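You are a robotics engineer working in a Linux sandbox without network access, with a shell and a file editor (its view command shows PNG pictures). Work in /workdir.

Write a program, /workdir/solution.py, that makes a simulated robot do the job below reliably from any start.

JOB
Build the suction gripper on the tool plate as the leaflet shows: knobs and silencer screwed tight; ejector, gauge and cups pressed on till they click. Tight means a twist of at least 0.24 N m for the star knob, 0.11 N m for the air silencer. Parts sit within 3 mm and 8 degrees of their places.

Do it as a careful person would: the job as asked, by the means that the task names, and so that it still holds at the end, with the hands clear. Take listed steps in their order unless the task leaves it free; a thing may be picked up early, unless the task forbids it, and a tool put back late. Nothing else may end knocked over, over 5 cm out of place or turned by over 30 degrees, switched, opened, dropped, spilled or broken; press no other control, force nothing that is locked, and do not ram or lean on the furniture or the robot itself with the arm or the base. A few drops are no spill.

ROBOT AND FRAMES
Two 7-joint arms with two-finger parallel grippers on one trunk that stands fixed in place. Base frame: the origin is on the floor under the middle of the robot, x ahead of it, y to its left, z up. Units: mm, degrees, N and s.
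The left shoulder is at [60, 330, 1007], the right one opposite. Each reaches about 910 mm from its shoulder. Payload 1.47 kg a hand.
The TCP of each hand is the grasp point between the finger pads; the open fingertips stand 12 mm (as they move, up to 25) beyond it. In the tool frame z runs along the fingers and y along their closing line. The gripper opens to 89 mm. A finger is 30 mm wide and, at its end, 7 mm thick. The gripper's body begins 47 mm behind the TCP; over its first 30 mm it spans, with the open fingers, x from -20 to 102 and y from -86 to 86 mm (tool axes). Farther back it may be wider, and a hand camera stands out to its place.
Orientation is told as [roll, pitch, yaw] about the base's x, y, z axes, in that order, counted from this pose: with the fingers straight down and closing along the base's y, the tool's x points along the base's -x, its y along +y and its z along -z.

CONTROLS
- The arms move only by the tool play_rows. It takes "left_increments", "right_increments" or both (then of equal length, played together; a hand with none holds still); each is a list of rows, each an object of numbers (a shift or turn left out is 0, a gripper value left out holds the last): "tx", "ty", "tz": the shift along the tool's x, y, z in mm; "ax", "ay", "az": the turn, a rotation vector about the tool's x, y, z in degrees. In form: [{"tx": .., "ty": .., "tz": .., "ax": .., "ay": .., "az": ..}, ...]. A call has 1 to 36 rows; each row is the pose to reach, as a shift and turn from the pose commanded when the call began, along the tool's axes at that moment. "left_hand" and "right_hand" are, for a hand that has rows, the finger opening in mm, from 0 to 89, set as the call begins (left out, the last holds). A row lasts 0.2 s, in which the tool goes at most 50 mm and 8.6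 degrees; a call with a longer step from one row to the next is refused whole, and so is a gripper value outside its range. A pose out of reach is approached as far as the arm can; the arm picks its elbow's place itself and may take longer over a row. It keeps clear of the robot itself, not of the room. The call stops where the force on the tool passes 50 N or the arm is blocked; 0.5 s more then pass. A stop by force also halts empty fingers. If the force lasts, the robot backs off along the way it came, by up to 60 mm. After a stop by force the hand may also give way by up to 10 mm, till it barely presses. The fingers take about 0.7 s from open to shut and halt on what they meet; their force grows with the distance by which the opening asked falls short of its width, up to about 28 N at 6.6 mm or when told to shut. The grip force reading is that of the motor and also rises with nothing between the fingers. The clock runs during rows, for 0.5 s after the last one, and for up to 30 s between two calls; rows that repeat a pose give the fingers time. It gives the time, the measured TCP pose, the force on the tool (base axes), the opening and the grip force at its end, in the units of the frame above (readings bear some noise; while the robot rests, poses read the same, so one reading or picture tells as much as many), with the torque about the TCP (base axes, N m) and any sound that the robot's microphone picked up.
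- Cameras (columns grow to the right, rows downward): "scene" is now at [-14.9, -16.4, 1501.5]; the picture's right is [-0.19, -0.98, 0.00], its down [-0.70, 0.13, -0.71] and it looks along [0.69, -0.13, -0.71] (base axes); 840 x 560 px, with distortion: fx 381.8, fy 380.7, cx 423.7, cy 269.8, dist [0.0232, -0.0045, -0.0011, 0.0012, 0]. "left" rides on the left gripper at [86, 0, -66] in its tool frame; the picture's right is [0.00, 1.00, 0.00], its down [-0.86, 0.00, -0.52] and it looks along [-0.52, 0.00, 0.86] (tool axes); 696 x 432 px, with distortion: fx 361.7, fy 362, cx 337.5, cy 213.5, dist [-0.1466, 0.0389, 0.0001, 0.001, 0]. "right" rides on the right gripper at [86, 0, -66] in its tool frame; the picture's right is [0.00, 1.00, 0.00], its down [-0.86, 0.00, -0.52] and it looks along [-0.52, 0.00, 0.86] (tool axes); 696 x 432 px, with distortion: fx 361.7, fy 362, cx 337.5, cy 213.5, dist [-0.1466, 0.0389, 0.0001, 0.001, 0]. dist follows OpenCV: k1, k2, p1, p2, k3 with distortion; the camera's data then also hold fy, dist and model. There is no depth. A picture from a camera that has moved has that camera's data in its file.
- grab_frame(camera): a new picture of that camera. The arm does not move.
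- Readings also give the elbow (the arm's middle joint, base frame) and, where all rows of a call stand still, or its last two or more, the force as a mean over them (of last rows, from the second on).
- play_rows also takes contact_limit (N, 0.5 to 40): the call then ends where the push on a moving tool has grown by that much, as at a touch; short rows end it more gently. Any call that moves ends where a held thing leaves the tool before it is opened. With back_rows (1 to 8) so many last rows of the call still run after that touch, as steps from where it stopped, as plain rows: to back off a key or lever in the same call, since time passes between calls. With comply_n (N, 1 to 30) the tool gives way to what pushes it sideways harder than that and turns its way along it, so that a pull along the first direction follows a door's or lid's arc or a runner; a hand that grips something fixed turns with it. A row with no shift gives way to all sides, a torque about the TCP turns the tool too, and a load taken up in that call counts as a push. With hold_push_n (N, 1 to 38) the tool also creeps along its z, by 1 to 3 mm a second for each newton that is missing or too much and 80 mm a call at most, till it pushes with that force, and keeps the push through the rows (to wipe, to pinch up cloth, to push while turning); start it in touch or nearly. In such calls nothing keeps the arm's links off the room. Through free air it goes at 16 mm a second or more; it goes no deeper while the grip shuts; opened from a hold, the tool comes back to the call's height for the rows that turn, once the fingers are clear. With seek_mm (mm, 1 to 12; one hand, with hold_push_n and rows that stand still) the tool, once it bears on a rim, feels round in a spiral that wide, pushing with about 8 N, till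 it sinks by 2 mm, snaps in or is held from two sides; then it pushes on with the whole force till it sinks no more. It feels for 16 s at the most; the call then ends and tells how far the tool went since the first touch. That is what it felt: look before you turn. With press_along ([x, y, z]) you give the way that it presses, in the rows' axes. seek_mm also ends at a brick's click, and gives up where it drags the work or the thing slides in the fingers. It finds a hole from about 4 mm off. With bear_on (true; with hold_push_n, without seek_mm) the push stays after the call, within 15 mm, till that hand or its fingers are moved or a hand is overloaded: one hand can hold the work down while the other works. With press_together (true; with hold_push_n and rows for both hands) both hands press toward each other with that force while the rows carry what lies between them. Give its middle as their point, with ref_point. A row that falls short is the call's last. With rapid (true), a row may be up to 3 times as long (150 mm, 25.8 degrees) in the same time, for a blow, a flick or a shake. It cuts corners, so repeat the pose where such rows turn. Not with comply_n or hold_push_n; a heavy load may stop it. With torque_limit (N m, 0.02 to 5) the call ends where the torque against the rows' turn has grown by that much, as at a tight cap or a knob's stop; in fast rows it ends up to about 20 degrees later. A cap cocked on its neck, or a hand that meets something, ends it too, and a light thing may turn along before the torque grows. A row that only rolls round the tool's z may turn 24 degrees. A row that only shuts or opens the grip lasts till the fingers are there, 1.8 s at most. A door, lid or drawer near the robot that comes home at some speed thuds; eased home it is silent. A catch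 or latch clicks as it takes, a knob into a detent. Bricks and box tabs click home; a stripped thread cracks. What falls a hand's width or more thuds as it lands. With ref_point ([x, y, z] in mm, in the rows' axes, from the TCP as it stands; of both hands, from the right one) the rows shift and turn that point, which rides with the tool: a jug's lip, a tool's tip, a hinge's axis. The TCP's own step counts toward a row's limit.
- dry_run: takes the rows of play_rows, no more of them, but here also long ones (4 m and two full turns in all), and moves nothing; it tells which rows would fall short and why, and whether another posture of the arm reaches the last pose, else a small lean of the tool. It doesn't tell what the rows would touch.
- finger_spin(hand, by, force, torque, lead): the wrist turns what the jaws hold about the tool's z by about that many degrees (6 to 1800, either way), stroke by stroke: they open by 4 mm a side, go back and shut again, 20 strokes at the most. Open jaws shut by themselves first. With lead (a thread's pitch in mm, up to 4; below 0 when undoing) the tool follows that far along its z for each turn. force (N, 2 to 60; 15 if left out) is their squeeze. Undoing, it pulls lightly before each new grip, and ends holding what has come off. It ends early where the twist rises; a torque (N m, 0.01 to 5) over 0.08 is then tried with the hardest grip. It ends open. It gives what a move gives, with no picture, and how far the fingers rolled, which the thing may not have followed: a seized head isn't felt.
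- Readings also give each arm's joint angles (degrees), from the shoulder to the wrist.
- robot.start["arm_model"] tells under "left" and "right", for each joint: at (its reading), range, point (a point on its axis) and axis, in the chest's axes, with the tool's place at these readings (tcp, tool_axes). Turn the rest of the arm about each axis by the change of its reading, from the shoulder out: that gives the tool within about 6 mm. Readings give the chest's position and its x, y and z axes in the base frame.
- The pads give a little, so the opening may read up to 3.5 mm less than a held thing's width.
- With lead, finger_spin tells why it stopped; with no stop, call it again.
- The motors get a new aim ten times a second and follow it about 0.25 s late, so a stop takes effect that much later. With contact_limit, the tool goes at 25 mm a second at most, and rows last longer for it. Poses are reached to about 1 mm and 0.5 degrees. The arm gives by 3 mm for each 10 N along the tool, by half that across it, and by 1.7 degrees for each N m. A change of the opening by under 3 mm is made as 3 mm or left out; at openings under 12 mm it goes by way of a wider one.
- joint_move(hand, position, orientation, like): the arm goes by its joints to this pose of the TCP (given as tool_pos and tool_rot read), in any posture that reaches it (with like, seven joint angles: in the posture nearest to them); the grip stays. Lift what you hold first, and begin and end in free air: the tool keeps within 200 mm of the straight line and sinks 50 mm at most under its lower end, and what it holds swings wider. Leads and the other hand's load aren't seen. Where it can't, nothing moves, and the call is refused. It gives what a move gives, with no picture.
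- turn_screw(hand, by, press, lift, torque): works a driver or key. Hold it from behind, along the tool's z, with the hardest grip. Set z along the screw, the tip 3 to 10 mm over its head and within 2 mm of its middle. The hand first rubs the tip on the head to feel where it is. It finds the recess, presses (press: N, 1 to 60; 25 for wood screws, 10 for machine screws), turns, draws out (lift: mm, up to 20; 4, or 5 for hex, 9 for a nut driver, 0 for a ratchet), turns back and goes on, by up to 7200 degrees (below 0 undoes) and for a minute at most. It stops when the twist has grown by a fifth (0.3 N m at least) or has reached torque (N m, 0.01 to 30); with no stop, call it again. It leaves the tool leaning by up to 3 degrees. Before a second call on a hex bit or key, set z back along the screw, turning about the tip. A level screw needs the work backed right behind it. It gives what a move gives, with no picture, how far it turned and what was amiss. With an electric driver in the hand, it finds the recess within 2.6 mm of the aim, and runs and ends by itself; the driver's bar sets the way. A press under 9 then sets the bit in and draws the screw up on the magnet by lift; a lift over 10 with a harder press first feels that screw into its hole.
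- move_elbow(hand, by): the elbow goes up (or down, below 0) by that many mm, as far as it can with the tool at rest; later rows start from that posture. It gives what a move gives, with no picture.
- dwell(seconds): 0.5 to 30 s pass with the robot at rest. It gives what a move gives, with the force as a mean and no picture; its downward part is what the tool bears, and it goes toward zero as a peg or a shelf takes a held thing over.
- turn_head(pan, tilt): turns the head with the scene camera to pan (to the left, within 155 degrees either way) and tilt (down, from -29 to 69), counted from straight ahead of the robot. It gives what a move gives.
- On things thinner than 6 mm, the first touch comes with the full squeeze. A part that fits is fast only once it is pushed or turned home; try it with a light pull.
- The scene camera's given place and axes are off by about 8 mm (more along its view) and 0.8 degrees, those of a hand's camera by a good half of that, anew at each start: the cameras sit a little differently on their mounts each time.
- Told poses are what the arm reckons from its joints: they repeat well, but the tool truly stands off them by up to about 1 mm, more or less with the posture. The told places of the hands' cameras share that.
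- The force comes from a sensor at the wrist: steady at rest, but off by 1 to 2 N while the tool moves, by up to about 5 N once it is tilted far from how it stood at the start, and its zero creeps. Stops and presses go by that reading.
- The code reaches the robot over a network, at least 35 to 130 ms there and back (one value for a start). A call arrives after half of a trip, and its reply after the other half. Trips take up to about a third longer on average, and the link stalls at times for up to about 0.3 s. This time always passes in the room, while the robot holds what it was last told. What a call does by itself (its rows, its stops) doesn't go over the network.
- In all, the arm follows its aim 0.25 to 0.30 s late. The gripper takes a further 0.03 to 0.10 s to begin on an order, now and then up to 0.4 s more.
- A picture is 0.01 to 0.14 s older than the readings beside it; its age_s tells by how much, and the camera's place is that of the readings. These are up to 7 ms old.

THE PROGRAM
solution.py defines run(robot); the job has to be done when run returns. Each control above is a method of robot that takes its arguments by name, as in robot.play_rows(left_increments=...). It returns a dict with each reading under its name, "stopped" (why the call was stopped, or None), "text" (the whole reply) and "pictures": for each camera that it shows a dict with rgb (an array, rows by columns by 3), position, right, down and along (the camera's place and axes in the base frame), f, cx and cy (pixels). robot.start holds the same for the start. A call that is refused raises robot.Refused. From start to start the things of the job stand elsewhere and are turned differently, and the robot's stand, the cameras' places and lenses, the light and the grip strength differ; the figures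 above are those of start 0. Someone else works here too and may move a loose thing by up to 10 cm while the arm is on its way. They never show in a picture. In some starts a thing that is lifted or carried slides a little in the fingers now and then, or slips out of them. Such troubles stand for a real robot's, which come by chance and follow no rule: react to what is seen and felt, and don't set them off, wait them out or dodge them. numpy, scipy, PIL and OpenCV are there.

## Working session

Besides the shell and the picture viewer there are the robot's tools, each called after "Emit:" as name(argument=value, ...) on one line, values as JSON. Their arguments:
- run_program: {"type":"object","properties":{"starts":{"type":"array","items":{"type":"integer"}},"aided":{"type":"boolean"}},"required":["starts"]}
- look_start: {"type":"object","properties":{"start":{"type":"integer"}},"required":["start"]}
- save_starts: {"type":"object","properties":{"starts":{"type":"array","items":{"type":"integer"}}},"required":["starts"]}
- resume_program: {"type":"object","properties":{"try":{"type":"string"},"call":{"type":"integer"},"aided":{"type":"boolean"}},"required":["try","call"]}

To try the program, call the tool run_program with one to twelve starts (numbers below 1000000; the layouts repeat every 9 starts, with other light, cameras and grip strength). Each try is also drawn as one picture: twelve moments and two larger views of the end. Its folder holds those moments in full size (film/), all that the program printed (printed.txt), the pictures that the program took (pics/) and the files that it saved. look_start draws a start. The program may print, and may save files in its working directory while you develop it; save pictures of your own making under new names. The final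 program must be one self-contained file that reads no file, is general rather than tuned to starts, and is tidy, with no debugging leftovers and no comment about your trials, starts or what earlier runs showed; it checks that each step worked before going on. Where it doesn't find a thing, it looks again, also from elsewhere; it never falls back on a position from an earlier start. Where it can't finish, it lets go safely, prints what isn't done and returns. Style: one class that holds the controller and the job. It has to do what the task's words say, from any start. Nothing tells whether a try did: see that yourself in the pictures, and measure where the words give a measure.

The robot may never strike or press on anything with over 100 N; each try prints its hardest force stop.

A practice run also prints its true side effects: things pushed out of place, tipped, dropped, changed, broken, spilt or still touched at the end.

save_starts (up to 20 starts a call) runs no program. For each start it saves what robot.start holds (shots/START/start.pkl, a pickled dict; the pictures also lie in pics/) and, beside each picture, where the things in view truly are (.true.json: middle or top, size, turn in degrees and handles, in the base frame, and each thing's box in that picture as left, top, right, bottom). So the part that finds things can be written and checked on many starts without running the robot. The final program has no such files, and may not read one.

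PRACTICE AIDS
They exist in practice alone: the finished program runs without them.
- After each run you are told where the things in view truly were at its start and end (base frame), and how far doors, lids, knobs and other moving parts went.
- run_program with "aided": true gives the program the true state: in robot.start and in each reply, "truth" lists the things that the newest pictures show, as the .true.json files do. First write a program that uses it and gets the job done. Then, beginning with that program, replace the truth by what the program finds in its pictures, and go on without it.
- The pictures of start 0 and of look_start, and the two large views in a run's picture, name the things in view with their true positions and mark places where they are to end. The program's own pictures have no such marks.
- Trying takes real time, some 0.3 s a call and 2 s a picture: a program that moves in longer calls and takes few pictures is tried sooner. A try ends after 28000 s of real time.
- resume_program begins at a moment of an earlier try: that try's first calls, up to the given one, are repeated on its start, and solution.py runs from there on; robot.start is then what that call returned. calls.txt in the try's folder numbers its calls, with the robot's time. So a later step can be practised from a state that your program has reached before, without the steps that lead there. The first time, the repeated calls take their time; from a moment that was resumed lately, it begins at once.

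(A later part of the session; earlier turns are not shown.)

View /workdir/pics/m.png

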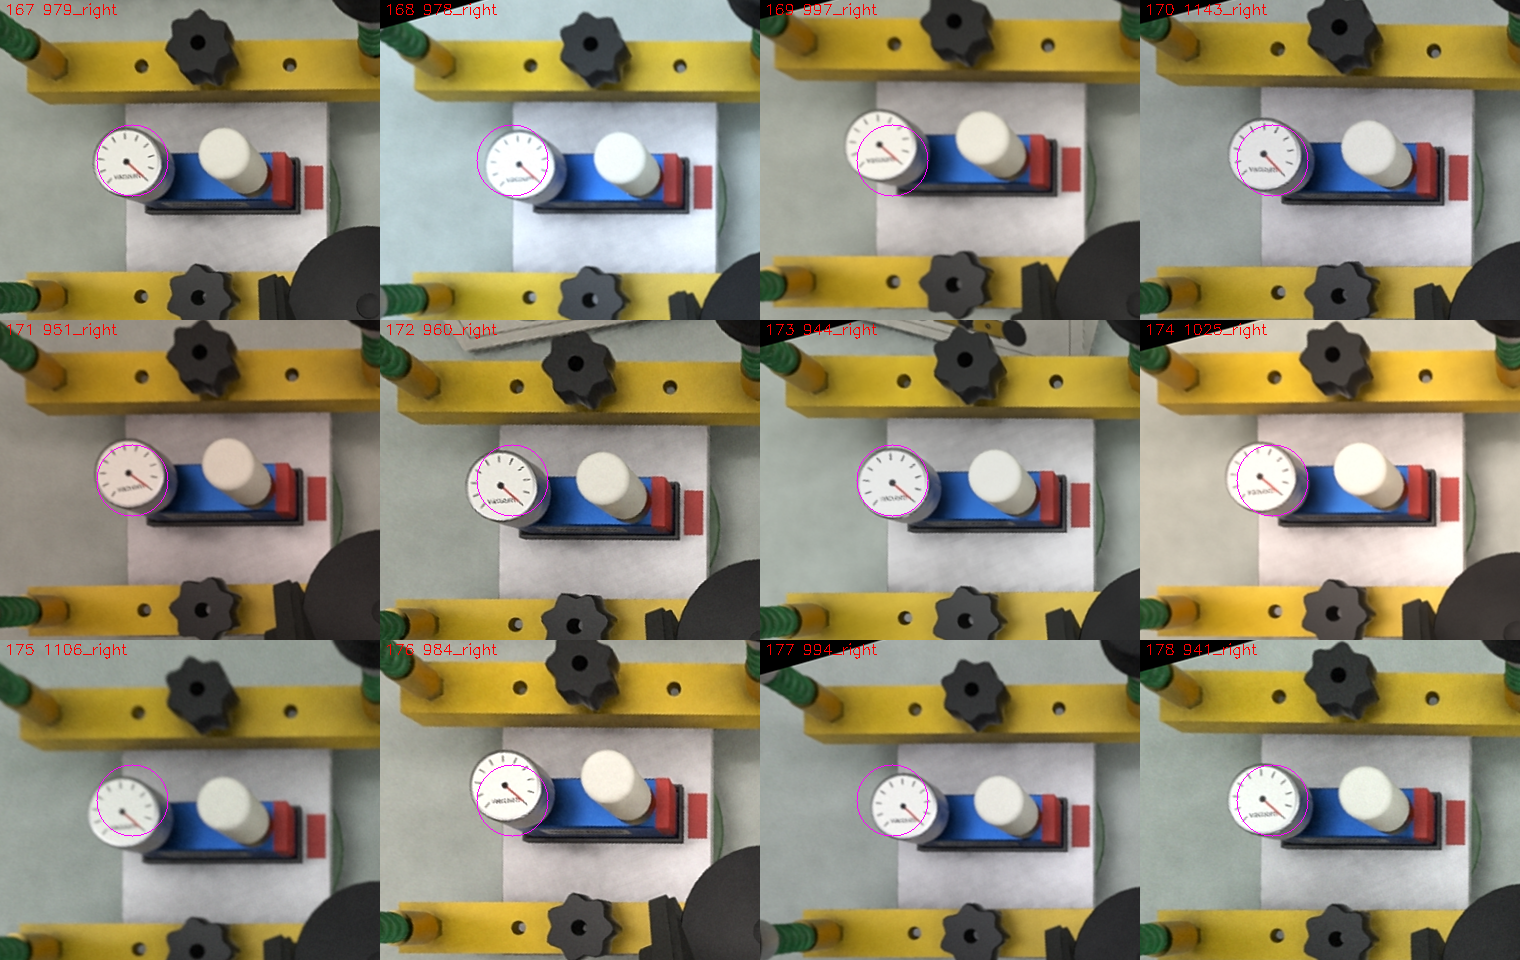

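View /workdir/runs/062_start170/film.png

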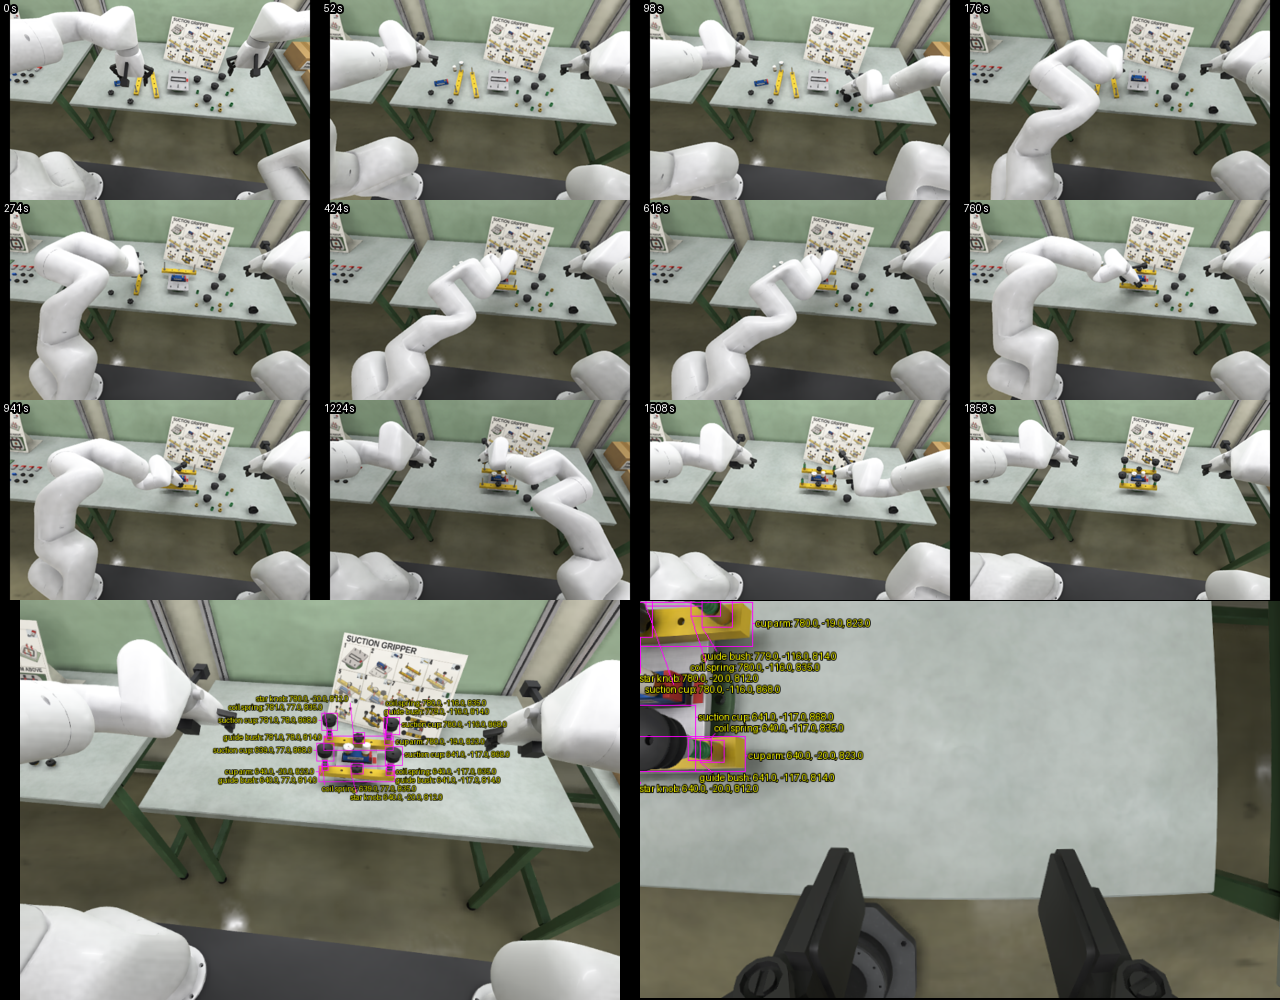

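```bash
cd /workdir; ls; ls runs | tail -15; ls runs/062_start175; ls runs/062_start175/pics | tail -8; cat runs/062_start175/printed.txt | tail -30; wc solution.py
```

```text
dev
pics
runs
shots
solution.py
src
src_v0
src_v1
src_v10
src_v2
src_v3
src_v4
src_v5
src_v6
src_v7
src_v8
src_v9
start0
059_start166
060_start166
061_start166
062_start167
062_start168
062_start169
062_start170
062_start171
062_start172
062_start173
062_start174
062_start175
062_start176
062_start177
062_start178
calls.txt
film
film.png
pics
printed.txt
solution.py
961_right.json
961_right.png
968_right.json
968_right.png
972_right.json
972_right.png
975_right.json
975_right.png
The suction gripper is built.
  1871  12363 102610 solution.py
```

```bash
cd /workdir; cat dev/endv.py; cat dev/mp.py; tail -30 runs/062_start175/calls.txt | cut -c1-260
```

```text
import sys,cv2,numpy as np,glob,json,os
run=sys.argv[1]; ims=[]
for d in sorted(glob.glob(f'/workdir/runs/{run}_start*')):
    best=None
    fs=sorted(glob.glob(d+'/pics/*_right.json'),key=lambda f:int(os.path.basename(f).split('_')[0]))
    for f in fs[-16:]:
        j=json.load(open(f)); R=np.array([j['right'],j['down'],j['along']]); P=np.array(j['position'])
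        K=np.array([[j['f'],0,j['cx']],[0,j['fy'],j['cy']],[0,0,1]]); 
        def pr(X): return cv2.projectPoints(((np.array(X,float)-P)@R.T).reshape(-1,1,3),np.zeros(3),np.zeros(3),K,np.array(j['dist'],float))[0][:,0]
        c=pr([[710,9,837],[710,-45,851],[710,-65,811]]); m=min(c[:,0].min(),696-c[:,0].max(),c[:,1].min(),300-c[:,1].max())
        if best is None or m>best[0]-15 and m>25 or m>best[0]: best=(m,f,j,R,P,K)
    m,f,j,R,P,K=best
    # rectify on the gauge's face plane, x up, y left
    ys,xs=np.meshgrid(np.linspace(75,-115,380),np.linspace(790,630,320)); X=np.dstack([xs,ys,np.full_like(xs,837)]).reshape(-1,3)
    uv=cv2.projectPoints(((X-P)@R.T).reshape(-1,1,3),np.zeros(3),np.zeros(3),K,np.array(j['dist'],float))[0].reshape(320,380,2).astype(np.float32)
    im=cv2.remap(cv2.imread(f[:-5]+'.png'),uv[...,0],uv[...,1],cv2.INTER_CUBIC)
    cv2.circle(im,(132,160),36,(255,0,255),1); cv2.putText(im,d[-3:]+' '+os.path.basename(f)[:-5],(4,14),0,0.5,(0,0,255),1); ims.append(im)
while len(ims)%4: ims.append(ims[0]*0)
cv2.imwrite('/workdir/pics/m.png',np.vstack([np.hstack(ims[i:i+4]) for i in range(0,len(ims),4)]))
import sys,cv2,numpy as np,glob,json
run,names,cols,sc=sys.argv[1],sys.argv[2].split(),int(sys.argv[3]),float(sys.argv[4])
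ims=[]
for n in names:
    f=glob.glob(f'/workdir/runs/{run}/pics/{int(n):03d}_*.png')[0]
    im=cv2.resize(cv2.imread(f),None,fx=sc,fy=sc,interpolation=cv2.INTER_AREA)
    j=json.load(open(f[:-4]+'.json'))
    cv2.putText(im,n+' '+str(np.round(j['position']).astype(int)),(4,14),0,0.45,(0,0,255),1); ims.append(im)
while len(ims)%cols: ims.append(ims[0]*0)
cv2.imwrite('/workdir/pics/m.png',np.vstack([np.hstack(ims[i:i+cols]) for i in range(0,len(ims),cols)]))
1030 1732.6 s grab_frame
1031 1733.7 s play_rows
1032 1736.1 s play_rows
1033 1737.3 s play_rows
1034 1737.4 s grab_frame
1035 1737.6 s dry_run
1036 1741.1 s play_rows
1037 1741.2 s grab_frame
1038 1743.2 s play_rows
1039 1744.2 s play_rows
1040 1745.2 s play_rows
1041 1746.8 s play_rows
1042 1748.0 s play_rows
1043 1749.3 s play_rows
1044 1750.5 s play_rows
1045 1751.7 s play_rows
1046 1752.9 s play_rows
1047 1754.2 s play_rows
1048 1755.4 s play_rows
1049 1756.6 s play_rows
1050 1757.8 s play_rows
1051 1759.0 s play_rows
1052 1760.2 s play_rows
1053 1761.5 s play_rows
1054 1762.7 s play_rows
1055 1763.9 s play_rows
1056 1765.3 s play_rows
1057 1766.6 s play_rows
1058 1766.7 s dry_run
1059 1769.7 s play_rows
```

```bash
cd /workdir; ls runs/062_start175/pics | grep png | sort -n | tail -30 | tr '\n' ' '; ls runs/062_start175/film; grep -n "^    def \|^class \|^def " solution.py | head -150
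```

```text
871_right.png 874_right.png 885_right.png 891_right.png 895_right.png 898_right.png 910_right.png 917_right.png 921_right.png 924_right.png 935_right.png 942_right.png 946_right.png 949_right.png 961_right.png 968_right.png 972_right.png 975_right.png 1005_right.png 1012_right.png 1016_right.png 1019_right.png 1049_right.png 1056_right.png 1060_right.png 1063_right.png 1092_right.png 1099_right.png 1103_right.png 1106_right.png 00_0s.png
01_51s.png
02_96s.png
03_167s.png
04_264s.png
05_416s.png
06_604s.png
07_747s.png
08_924s.png
09_1198s.png
10_1476s.png
11_1770s.png
23:def turn(vector):
27:def turn_between(first, second):
32:def lean(heading, tilt):
37:def upright(position, yaw=0.0):
41:def chain(first, second):
45:def inverse(pose):
49:def shifted(pose, shift):
53:def placed(pose, points):
57:def about(pose, point, angle):
63:def at_height(pose, height):
67:def apart(first, second):
72:def bearing(vector):
76:def yaw_of(pose):
80:def heading_of(tool):
84:def tilt_of(pose):
88:def standing(pose):
92:def plumb(pose):
96:def wrap(angle, period=360.0):
100:def box(xs, ys, zs):
104:def rings(*profile, x=0.0, y=0.0):
111:def lobe(index):
120:def skeleton(pieces):
131:def fingertip(gap):
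281:def middle_of(name, pose):
285:def bottom_of(name, pose):
290:def resting(name, rotation, anchor, point, level):
296:def cloud(things):
301:def hand_boxes(gap):
310:class Thing:
313:    def __init__(self, name, pose):
317:class Trouble(Exception):
321:class OutOfReach(Trouble):
325:class Impasse(Exception):
329:class GripperBuilder:
332:    def __init__(self, robot):
356:    def plate(self):
360:    def bench(self):
363:    def assembly(self, steps=None):
367:    def stock(self, but=None):
373:    def tool(self, hand=None):
378:    def gap(self, hand=None):
381:    def force(self):
384:    def twist(self, point):
389:    def here(self):
393:    def line(start, end, step=35.0, swing=7.0):
399:    def through(self, start, poses, step=35.0, rest=0):
404:    def rows(self, hand, path):
409:    def call(self, control, **order):
415:    def play(self, paths, gap=None, **options):
443:    def slipped(self):
449:    def go(self, *poses, gap=None, step=35.0, rest=1):
455:    def feel(self, shift, limit=4.0, step=3.0):
460:    def set_gap(self, gap):
463:    def settle(self, pose):
479:    def kinematics(self, angles):
488:    def postures(self, path):
504:    def strain(self, route, sequel):
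515:    def detours(self, pose):
523:    def route(self, poses, gap, points):
537:    def feasible(self, path):
542:    def easiest_route(self, goal, gap, sequel):
556:    def travel(self, goal, gap=None, land=True, sequel=()):
570:    def unwind(self):
582:    def swing_to_rest(self):
591:    def rest_pose(hand):
594:    def park(self):
598:    def use(self, hand):
606:    def look(self):
612:    def make_view(hand, shot, tool, gap):
629:    def score(view, paint):
634:    def camera(self, view):
638:    def flatten(camera, points):
644:    def pixels(view, flat):
653:    def in_frame(self, view, point):
658:    def on_level(self, view, pixels, height):
666:    def cover(self, view, pieces, margin):
676:    def blind(self, view, others=(), level=0.0):
683:    def outline(self, view, model, pose):
719:    def edges(self, view, model, pose, blind, reach):
750:    def misfit(self, view, camera, pose, found):
755:    def solve(residual, start, slack, scale):
768:    def fit(self, view, model, guess, slack, blind, reach=8):
789:    def painted(self, view, paint):
792:    def patches(self, view, paint, blind):
803:    def rectangle(points):
808:    def paint_at(self, view, paint, points):
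812:    def spot_plate(self, view):
829:    def fit_loose(self, view, name, guess, blind):
848:    def match(self, view, model, paint, pose, mask, bounds):
869:    def guesses(self, view, contour, mask, name, level, fallen):
891:    def identify(self, view, contour, paint, kinds, level, blind):
907:    def spot(self, view, names, level, known):
924:    def evidence(fit):
928:    def convincing(name, fit):
931:    def stands_out(self, view, name, pose, blind):
938:    def read_needle(self, view, pose):
945:    def calibrate(self, sightings, height=None):
968:    def stretch(hand, tool):
975:    def reaches(self, hand, tool, limit=EASY_REACH):
980:    def hand_for(self, point):
983:    def within_reach(self, point):
988:    def awkwardness(hand, point, heading):
992:    def obstacles(things, near):
997:    def headroom(self, tool, gap, points):
1014:    def clearance(tool, gap, points):
1022:    def part_clearance(name, pose, points):
1030:    def grip_pose(name, pose, heading, tilt):
1037:    def holds(self, hand, name, poses, rotation, stem, width, others):
1063:    def headings(name, pose):
1069:    def tilts_for(self, hand, name, place):
1077:    def takings(self, hand, name, pose, place):
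1089:    def stems(self, name, pose):
1096:    def tippings(self, hand, name, pose, others):
1113:    def liftings(self, hand, name, pose, others):
1137:    def draggings(self, hand, name, pose, others):
1146:    def roomiest(self, hand, name, options, points):
1173:    def plan_next(self, name, pose, place, things):
1183:    def plan_by(self, ways, thing, things):
1189:    def plan_shift(self, thing, place, lane=()):
1199:    def plan_drag(self, thing, things):
1206:    def plan(self, thing, place):
1216:    def plan_clearing(self, thing, plan):
1249:    def plan_place(self, name, grip, place):
1269:    def first_heading(self, place):
1275:    def find_plate(self):
1298:    def notice(self, view):
1319:    def forget(self, thing):
1323:    def doubted(self, thing):
1328:    def missing(self):
1333:    def view_of(self, point, distance):
1344:    def survey(self, lookout):
1352:    def look_for_missing(self):
1359:    def take_stock(self):
1372:    def measure(self, view, place):
1387:    def locate_arm(self):
1405:    def fetch(self, name, place):
1425:    def hemmed_in(self, thing):
1434:    def make_room(self):
1442:    def unblock(self, thing):
1449:    def move_aside(self, thing, lane=()):
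1459:    def handle(self, thing, plan, replan):
1492:    def pick_up(self, thing, plan):
1513:    def grasp(self, name, pose, width, way, exact):
1531:    def check_load(self, view):
1554:    def bring(self, place):
1571:    def let_go(self, way=UP):
1578:    def put_down(self, way, depth=20.0):
1584:    def set_down(self, pose, way):
1593:    def rise(self, place, grips):
1597:    def lower(self, part, place, grips):
```

View /workdir/runs/062_start175/film.png

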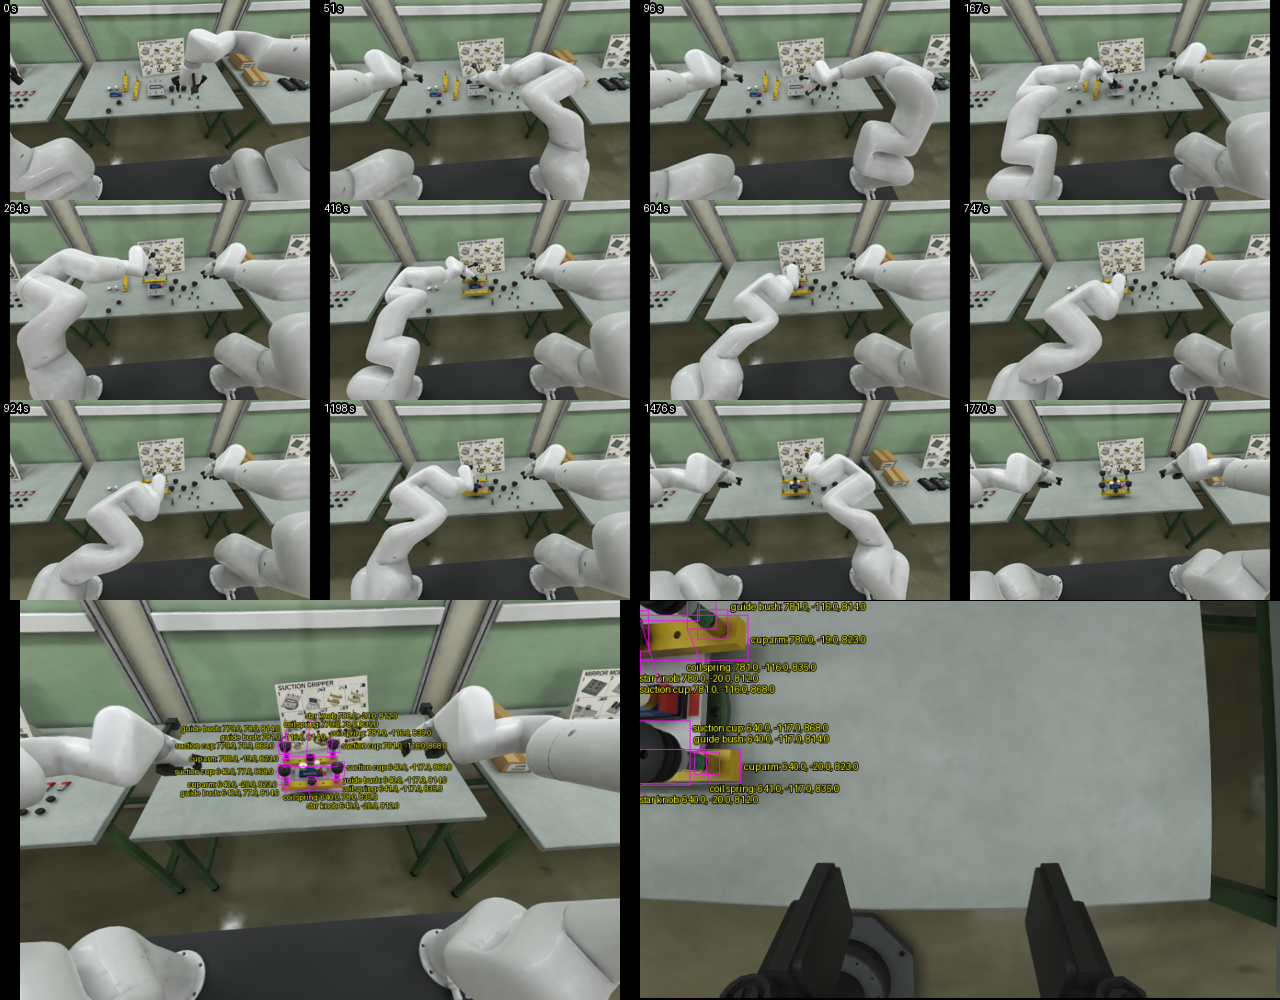

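```bash
cd /workdir; python3 dev/mp.py 062_start175 "961 1005 1012 1049 1056 1092 1099 1103" 2 1.0; sed -n 140,280p solution.py
```

```text
EJECTOR_TOP, GAUGE_X, SILENCER_X = 26.0, -29.0, 25.0

# A model lists convex pieces: (points, paint, role).  The outline of a "body" or a "floor" shows
# where no other body covers it, a "mark" is a patch on a top face and a "sole" one on an underside,
# and a "screen" hides them all.
MODELS = {
    "plate": [(box((-86.8, 86.8), (-65, 65), (0,)), "light", "floor"),
              (box((-17.4, 17.4), (-48.3, 48.3), (0, FRAME_HEIGHT)), "dark", "body"),
              (box((-14, 14), (-63.1, -51), (0,)), "red", "floor")]
    + [(rings((4, 0), (4, top), x=x, y=y), None, "screen") for x in (-STUD_X, STUD_X)
       for y, top in ((-PIN_Y, PIN_TOP), (0, STUD_TOP), (PIN_Y, PIN_TOP))],
    "ejector": [(box((-44, 44), (-13.5, 13.5), (0.5, EJECTOR_TOP - 0.3)), "vivid", "body"),
                (box((37, 45), (-14, 14), (8, EJECTOR_TOP)), "red", "body"),
                (box((37, 45), (-14, 14), (EJECTOR_TOP,)), "red", "mark")]
    + [(rings(*profile, x=x), "yellow", role) for x, r, top in ((GAUGE_X, 3.4, 38), (SILENCER_X, 4.5, 34))
       for profile, role in (([(r, EJECTOR_TOP), (r, top)], "body"), ([(r, top)], "mark"))],
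    "arm": [(box((-115, 115), (-15, 15), (0, ARM_TOP)), "yellow", "body")]
    + [(rings((r, ARM_TOP), x=x), "dark", "mark") for x, r in ((-PIN_Y, 4.2), (0, 4.5), (PIN_Y, 4.2))]
    + [(rings(*profile, x=x), None, "screen") for x in (-ROD_X, ROD_X)
       for profile in (((9, ARM_TOP), (9, NUT_TOP)), ((4, NUT_TOP), (4, ROD_TOP)))],
    "knob": [(lobe(index), "black", "body") for index in range(7)]
    + [(rings((8.7, 0), (8.7, 8)), "black", "body"), (rings((13, 19.5), (13, 22)), None, "body"),
       (rings((4.2, 22)), "pit", "mark")],
    "silencer": [(rings((11.8, 39)), "light", "mark"), (rings((12.3, 0), (12.3, 38.5)), None, "body")],
    "gauge": [(rings((16.8, 26)), "light", "mark"), (rings((17.7, 10), (17.7, 25.5)), None, "body"),
              (rings((9.5, 0), (9.5, 10)), None, "body")],
    "bush": [(rings((9.5, 0), (9.5, 16)), "yellow", "body"), (rings((5.1, 16)), "pit", "mark")],
    "spring": [(rings((8, 1.5), (8, 24.5)), "green", "body")],
    "cup": [(rings((23.85, 39.5), (22, 29), (21, 20)), "black", "body"),
            (rings((11, 0), (11, 15)), None, "body")],
}

# How the parts look when they have fallen over.
FALLEN_MODELS = {
    "ejector": MODELS["ejector"],
    "arm": MODELS["arm"][:1] + [(points, "odd", "body") for points, _, _ in MODELS["arm"][4:]],
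    "knob": MODELS["knob"] + [(rings((5.2, 0)), "pit", "sole")],
    "silencer": [(rings((12.4, 0), (12.4, 10)), "yellow", "body"), (rings((12, 10), (12, 39)), "odd", "body"),
                 (rings((12.4, 0)), "yellow", "sole"), (rings((6, 0)), "pit", "sole")],
    "gauge": [(rings((9.9, 0), (9.9, 12)), "yellow", "body"), (rings((17.9, 12), (17.9, 25)), "odd", "body"),
              (rings((9.9, 0)), "yellow", "sole"), (rings((4.6, 0)), "pit", "sole"),
              (rings((16.8, 26)), "light", "mark")],
    "bush": MODELS["bush"] + [(rings((5.1, 0)), "pit", "sole")],
    "spring": [(rings((7.3, 0.5), (7.3, 25.5)), "green", "body")],
    "cup": [(rings(*profile), "black", "body") for profile in (
        ((24, 39.5), (16, 33)), ((16, 33), (22, 28), (16, 23)), ((16, 23), (21, 19), (15, 14.5)))]
    + [(rings((11, 0), (11, 14.5)), None, "body"), (rings((11, 0)), "bright", "sole")],
}

SOLIDS = {name: [points for points, _, role in model if role in ("body", "screen")] for name, model in MODELS.items()}
SOLIDS["plate"] += [box((-87, 87), (-65, 65), (-12, 0)), rings((62, -PLATE_HEIGHT), (62, -12))]
SKELETONS = {name: skeleton(pieces) for name, pieces in SOLIDS.items()}

# For each kind of part: its colour seen from above; its width between
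# the pads, its height, the height of the fingers' lowest corner on it and the hand's tilts to choose
# from; and the height of its underside over the plate where it lands on a rim,
# where it first stops when it has found its way, and where it is home.
PARTS = {row[0]: SimpleNamespace(**dict(zip(
    ("name", "paint", "width", "height", "low", "tilts", "rim", "entry", "seat"), row)),
    round=row[0] not in ("ejector", "arm")) for row in (
    ("ejector", "blue", 28, 26, 12.5, (40,), FRAME_HEIGHT, 2.0, 0.0),
    ("arm", "yellow", 30, 16, 2.5, (25,), STUD_TOP, 0.0, 0.0),
    ("knob", "black", 35, 22, 4.0, (35, 40), STUD_TOP, 23.7, ARM_TOP),
    ("silencer", "light", 24.5, 40, 12.0, (35, 45, 55), 34.0, 31.0, EJECTOR_TOP),
    ("gauge", "light", 35, 26, 6.0, (35, 45, 55), 38.0, 35.4, EJECTOR_TOP),
    ("bush", "yellow", 19, 16, 2.0, (40, 35, 45, 25), ROD_TOP, NUT_TOP, NUT_TOP),
    ("spring", "green", 17, 26, 4.0, (40, 35, 45, 25), ROD_TOP, 37.0, 37.0),
    ("cup", "black", 45, 40, 14.0, (40, 35, 45, 25), ROD_TOP, 73.3, 63.0))}

# For each kind of part when it has fallen: the colour to look for, the rolls about its x at which
# it comes to rest, and the stems by which it is turned upright (their x, span in z and thickness).
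FALLS = {row[0]: SimpleNamespace(**dict(zip(("paint", "rolls", "stems", "span", "width"), row[1:]))) for row in (
    ("ejector", "blue", (90, -90), (GAUGE_X,), (27, 38), 8),
    ("arm", "yellow", (90, -90), (-ROD_X, ROD_X), (28, 58), 8),
    ("knob", "black", (46, 90, 180), (0,), (9, 21), 35),
    ("silencer", "yellow", (90, 180), (0,), (5, 35), 24.5),
    ("gauge", "yellow", (50, 90, 180), (0,), (11, 25), 35),
    ("bush", "yellow", (90,), (0,), (1, 15), 19),
    ("spring", "green", (90,), (0,), (2, 24), 17),
    ("cup", "black", (62, 87, 180), (0,), (18, 40), 45))}

# For each thread: the strokes that it takes, the twist that ends a quick stroke, and the step
# and the twist with which it is then made tight.
THREADS = {"knob": SimpleNamespace(strokes=27, snug=0.2, step=6.0, firm=0.34),
           "silencer": SimpleNamespace(strokes=13, snug=0.15, step=3.0, firm=0.2)}
STROKE = 3 * 180 / 7    # leaves the star knob's lobes square to the fingers for the next stroke

# The leaflet's steps: each part with its pose on the plate.
STEPS = [(name, upright([x, y, PARTS[name].seat], yaw)) for name, x, y, yaw in (
    [("ejector", 0, 0, -90)]
    + [(name, x, 0, -90) for name in ("arm", "knob") for x in (STUD_X, -STUD_X)]
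    + [("silencer", 0, -SILENCER_X, 0), ("gauge", 0, -GAUGE_X, -135)]
    + [(name, x, y, 0) for name in ("bush", "spring", "cup") for x in (STUD_X, -STUD_X) for y in (ROD_X, -ROD_X)])]

# Offsets at which a part is tried when it lands on a rim.
SEARCH = [np.zeros(3)] + [turn(360 * k / count * UP) @ [radius, 0, 0]
                          for radius, count in ((1.6, 5), (3.0, 9)) for k in range(count)]

# Where the bench is looked over from: ahead, outward and up from the plate, inward heading and tilt.
NEAR_LOOKOUTS = [(ahead, 280, 200, 0, 33) for ahead in (50, -60, -170)]
FAR_LOOKOUTS = ([(ahead, outward, 200, 0, 33) for ahead, outward in ((-40, 60), (80, 180), (-170, 90), (-170, 450),
                                                                     (20, 450))]
                + [(-20, 200, 90, 70, 55), (-200, 40, 90, 0, 55), (60, 190, 110, 45, 55)])

# The spots on the bench, in the plate's frame, to which a part may be moved to make room round it.
SPOTS = box(range(-170, 31, 20), np.r_[-470:-129:20, 130:471:20], (-PLATE_HEIGHT,))
BENCH_ASIDE = 635.0       # what lies farther aside from the plate is not on this bench
LEAFLET_AHEAD = 125.0     # nothing is carried past the plate farther ahead than this, where the leaflet stands
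SQUASH = {"cup": 10.0}    # how far a soft part gives in the grip

# How well a pixel matches a paint, from a picture in which the bench is (1, 1, 1),
# and the score above which it belongs to a patch of that paint.
PAINTS = {
    "light": (lambda r, g, b, grey: grey - 1 + (r + b) / 2 - g, 0.16),
    "dark": (lambda r, g, b, grey: 1 - grey, 0.42),
    "black": (lambda r, g, b, grey: 1 - grey - 3 * np.maximum(np.maximum(g, b) - r - 0.06, 0), 0.42),
    "pit": (lambda r, g, b, grey: -0.6 * np.log(grey + 0.05), None),
    "bright": (lambda r, g, b, grey: grey, None),
    "odd": (lambda r, g, b, grey: np.abs(grey - 1) + np.abs(r - g) + np.abs(b - g), 0.42),
    "yellow": (lambda r, g, b, grey: (np.minimum(r, 1.25 * g) - b) / (grey + 0.3), 0.22),
    "green": (lambda r, g, b, grey: np.minimum(g - r, 2 * (g - b)) / (grey + 0.3), 0.17),
    "blue": (lambda r, g, b, grey: (b - r) / (grey + 0.3), 0.3),
    "red": (lambda r, g, b, grey: (r - g) / (grey + 0.3), 0.3),
    "vivid": (lambda r, g, b, grey: np.abs(b - r) / (grey + 0.3), None),
}

HIDDEN = 0.45    # what a pixel that can't be seen counts for in a mask of one paint

SHOULDER = {"left": np.array([60.0, 330.0, 1007.0]), "right": np.array([60.0, -330.0, 1007.0])}
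WRIST_BACK, WRIST_OFFSET = 247.0, 76.0
EASY_REACH, FULL_REACH = 620.0, 647.0    # from the shoulder to the wrist
JOINT_EASE = np.array([120, np.inf, 120, np.inf, 110, 30, 150])    # the angle at which a joint adds 1 to the strain
EASY, STRAINED = 2.0, 5.0
PLAY, ROOM = 9.0, 10.0    # the fingers' extra opening round a part; the clearance worth having
MARGIN = 12.0             # how far the hand and its load keep from things on their way
SAG = 10.0                # and how far the load may have slid down unnoticed
SIDE = {"left": 1, "right": -1}
NOMINAL_MOUNT = (np.array([86.0, 0.0, -66.0]), turn(90 * UP) @ turn([-31.12, 0, 0]))
ROW_KEYS = ("tx", "ty", "tz", "ax", "ay", "az")
```

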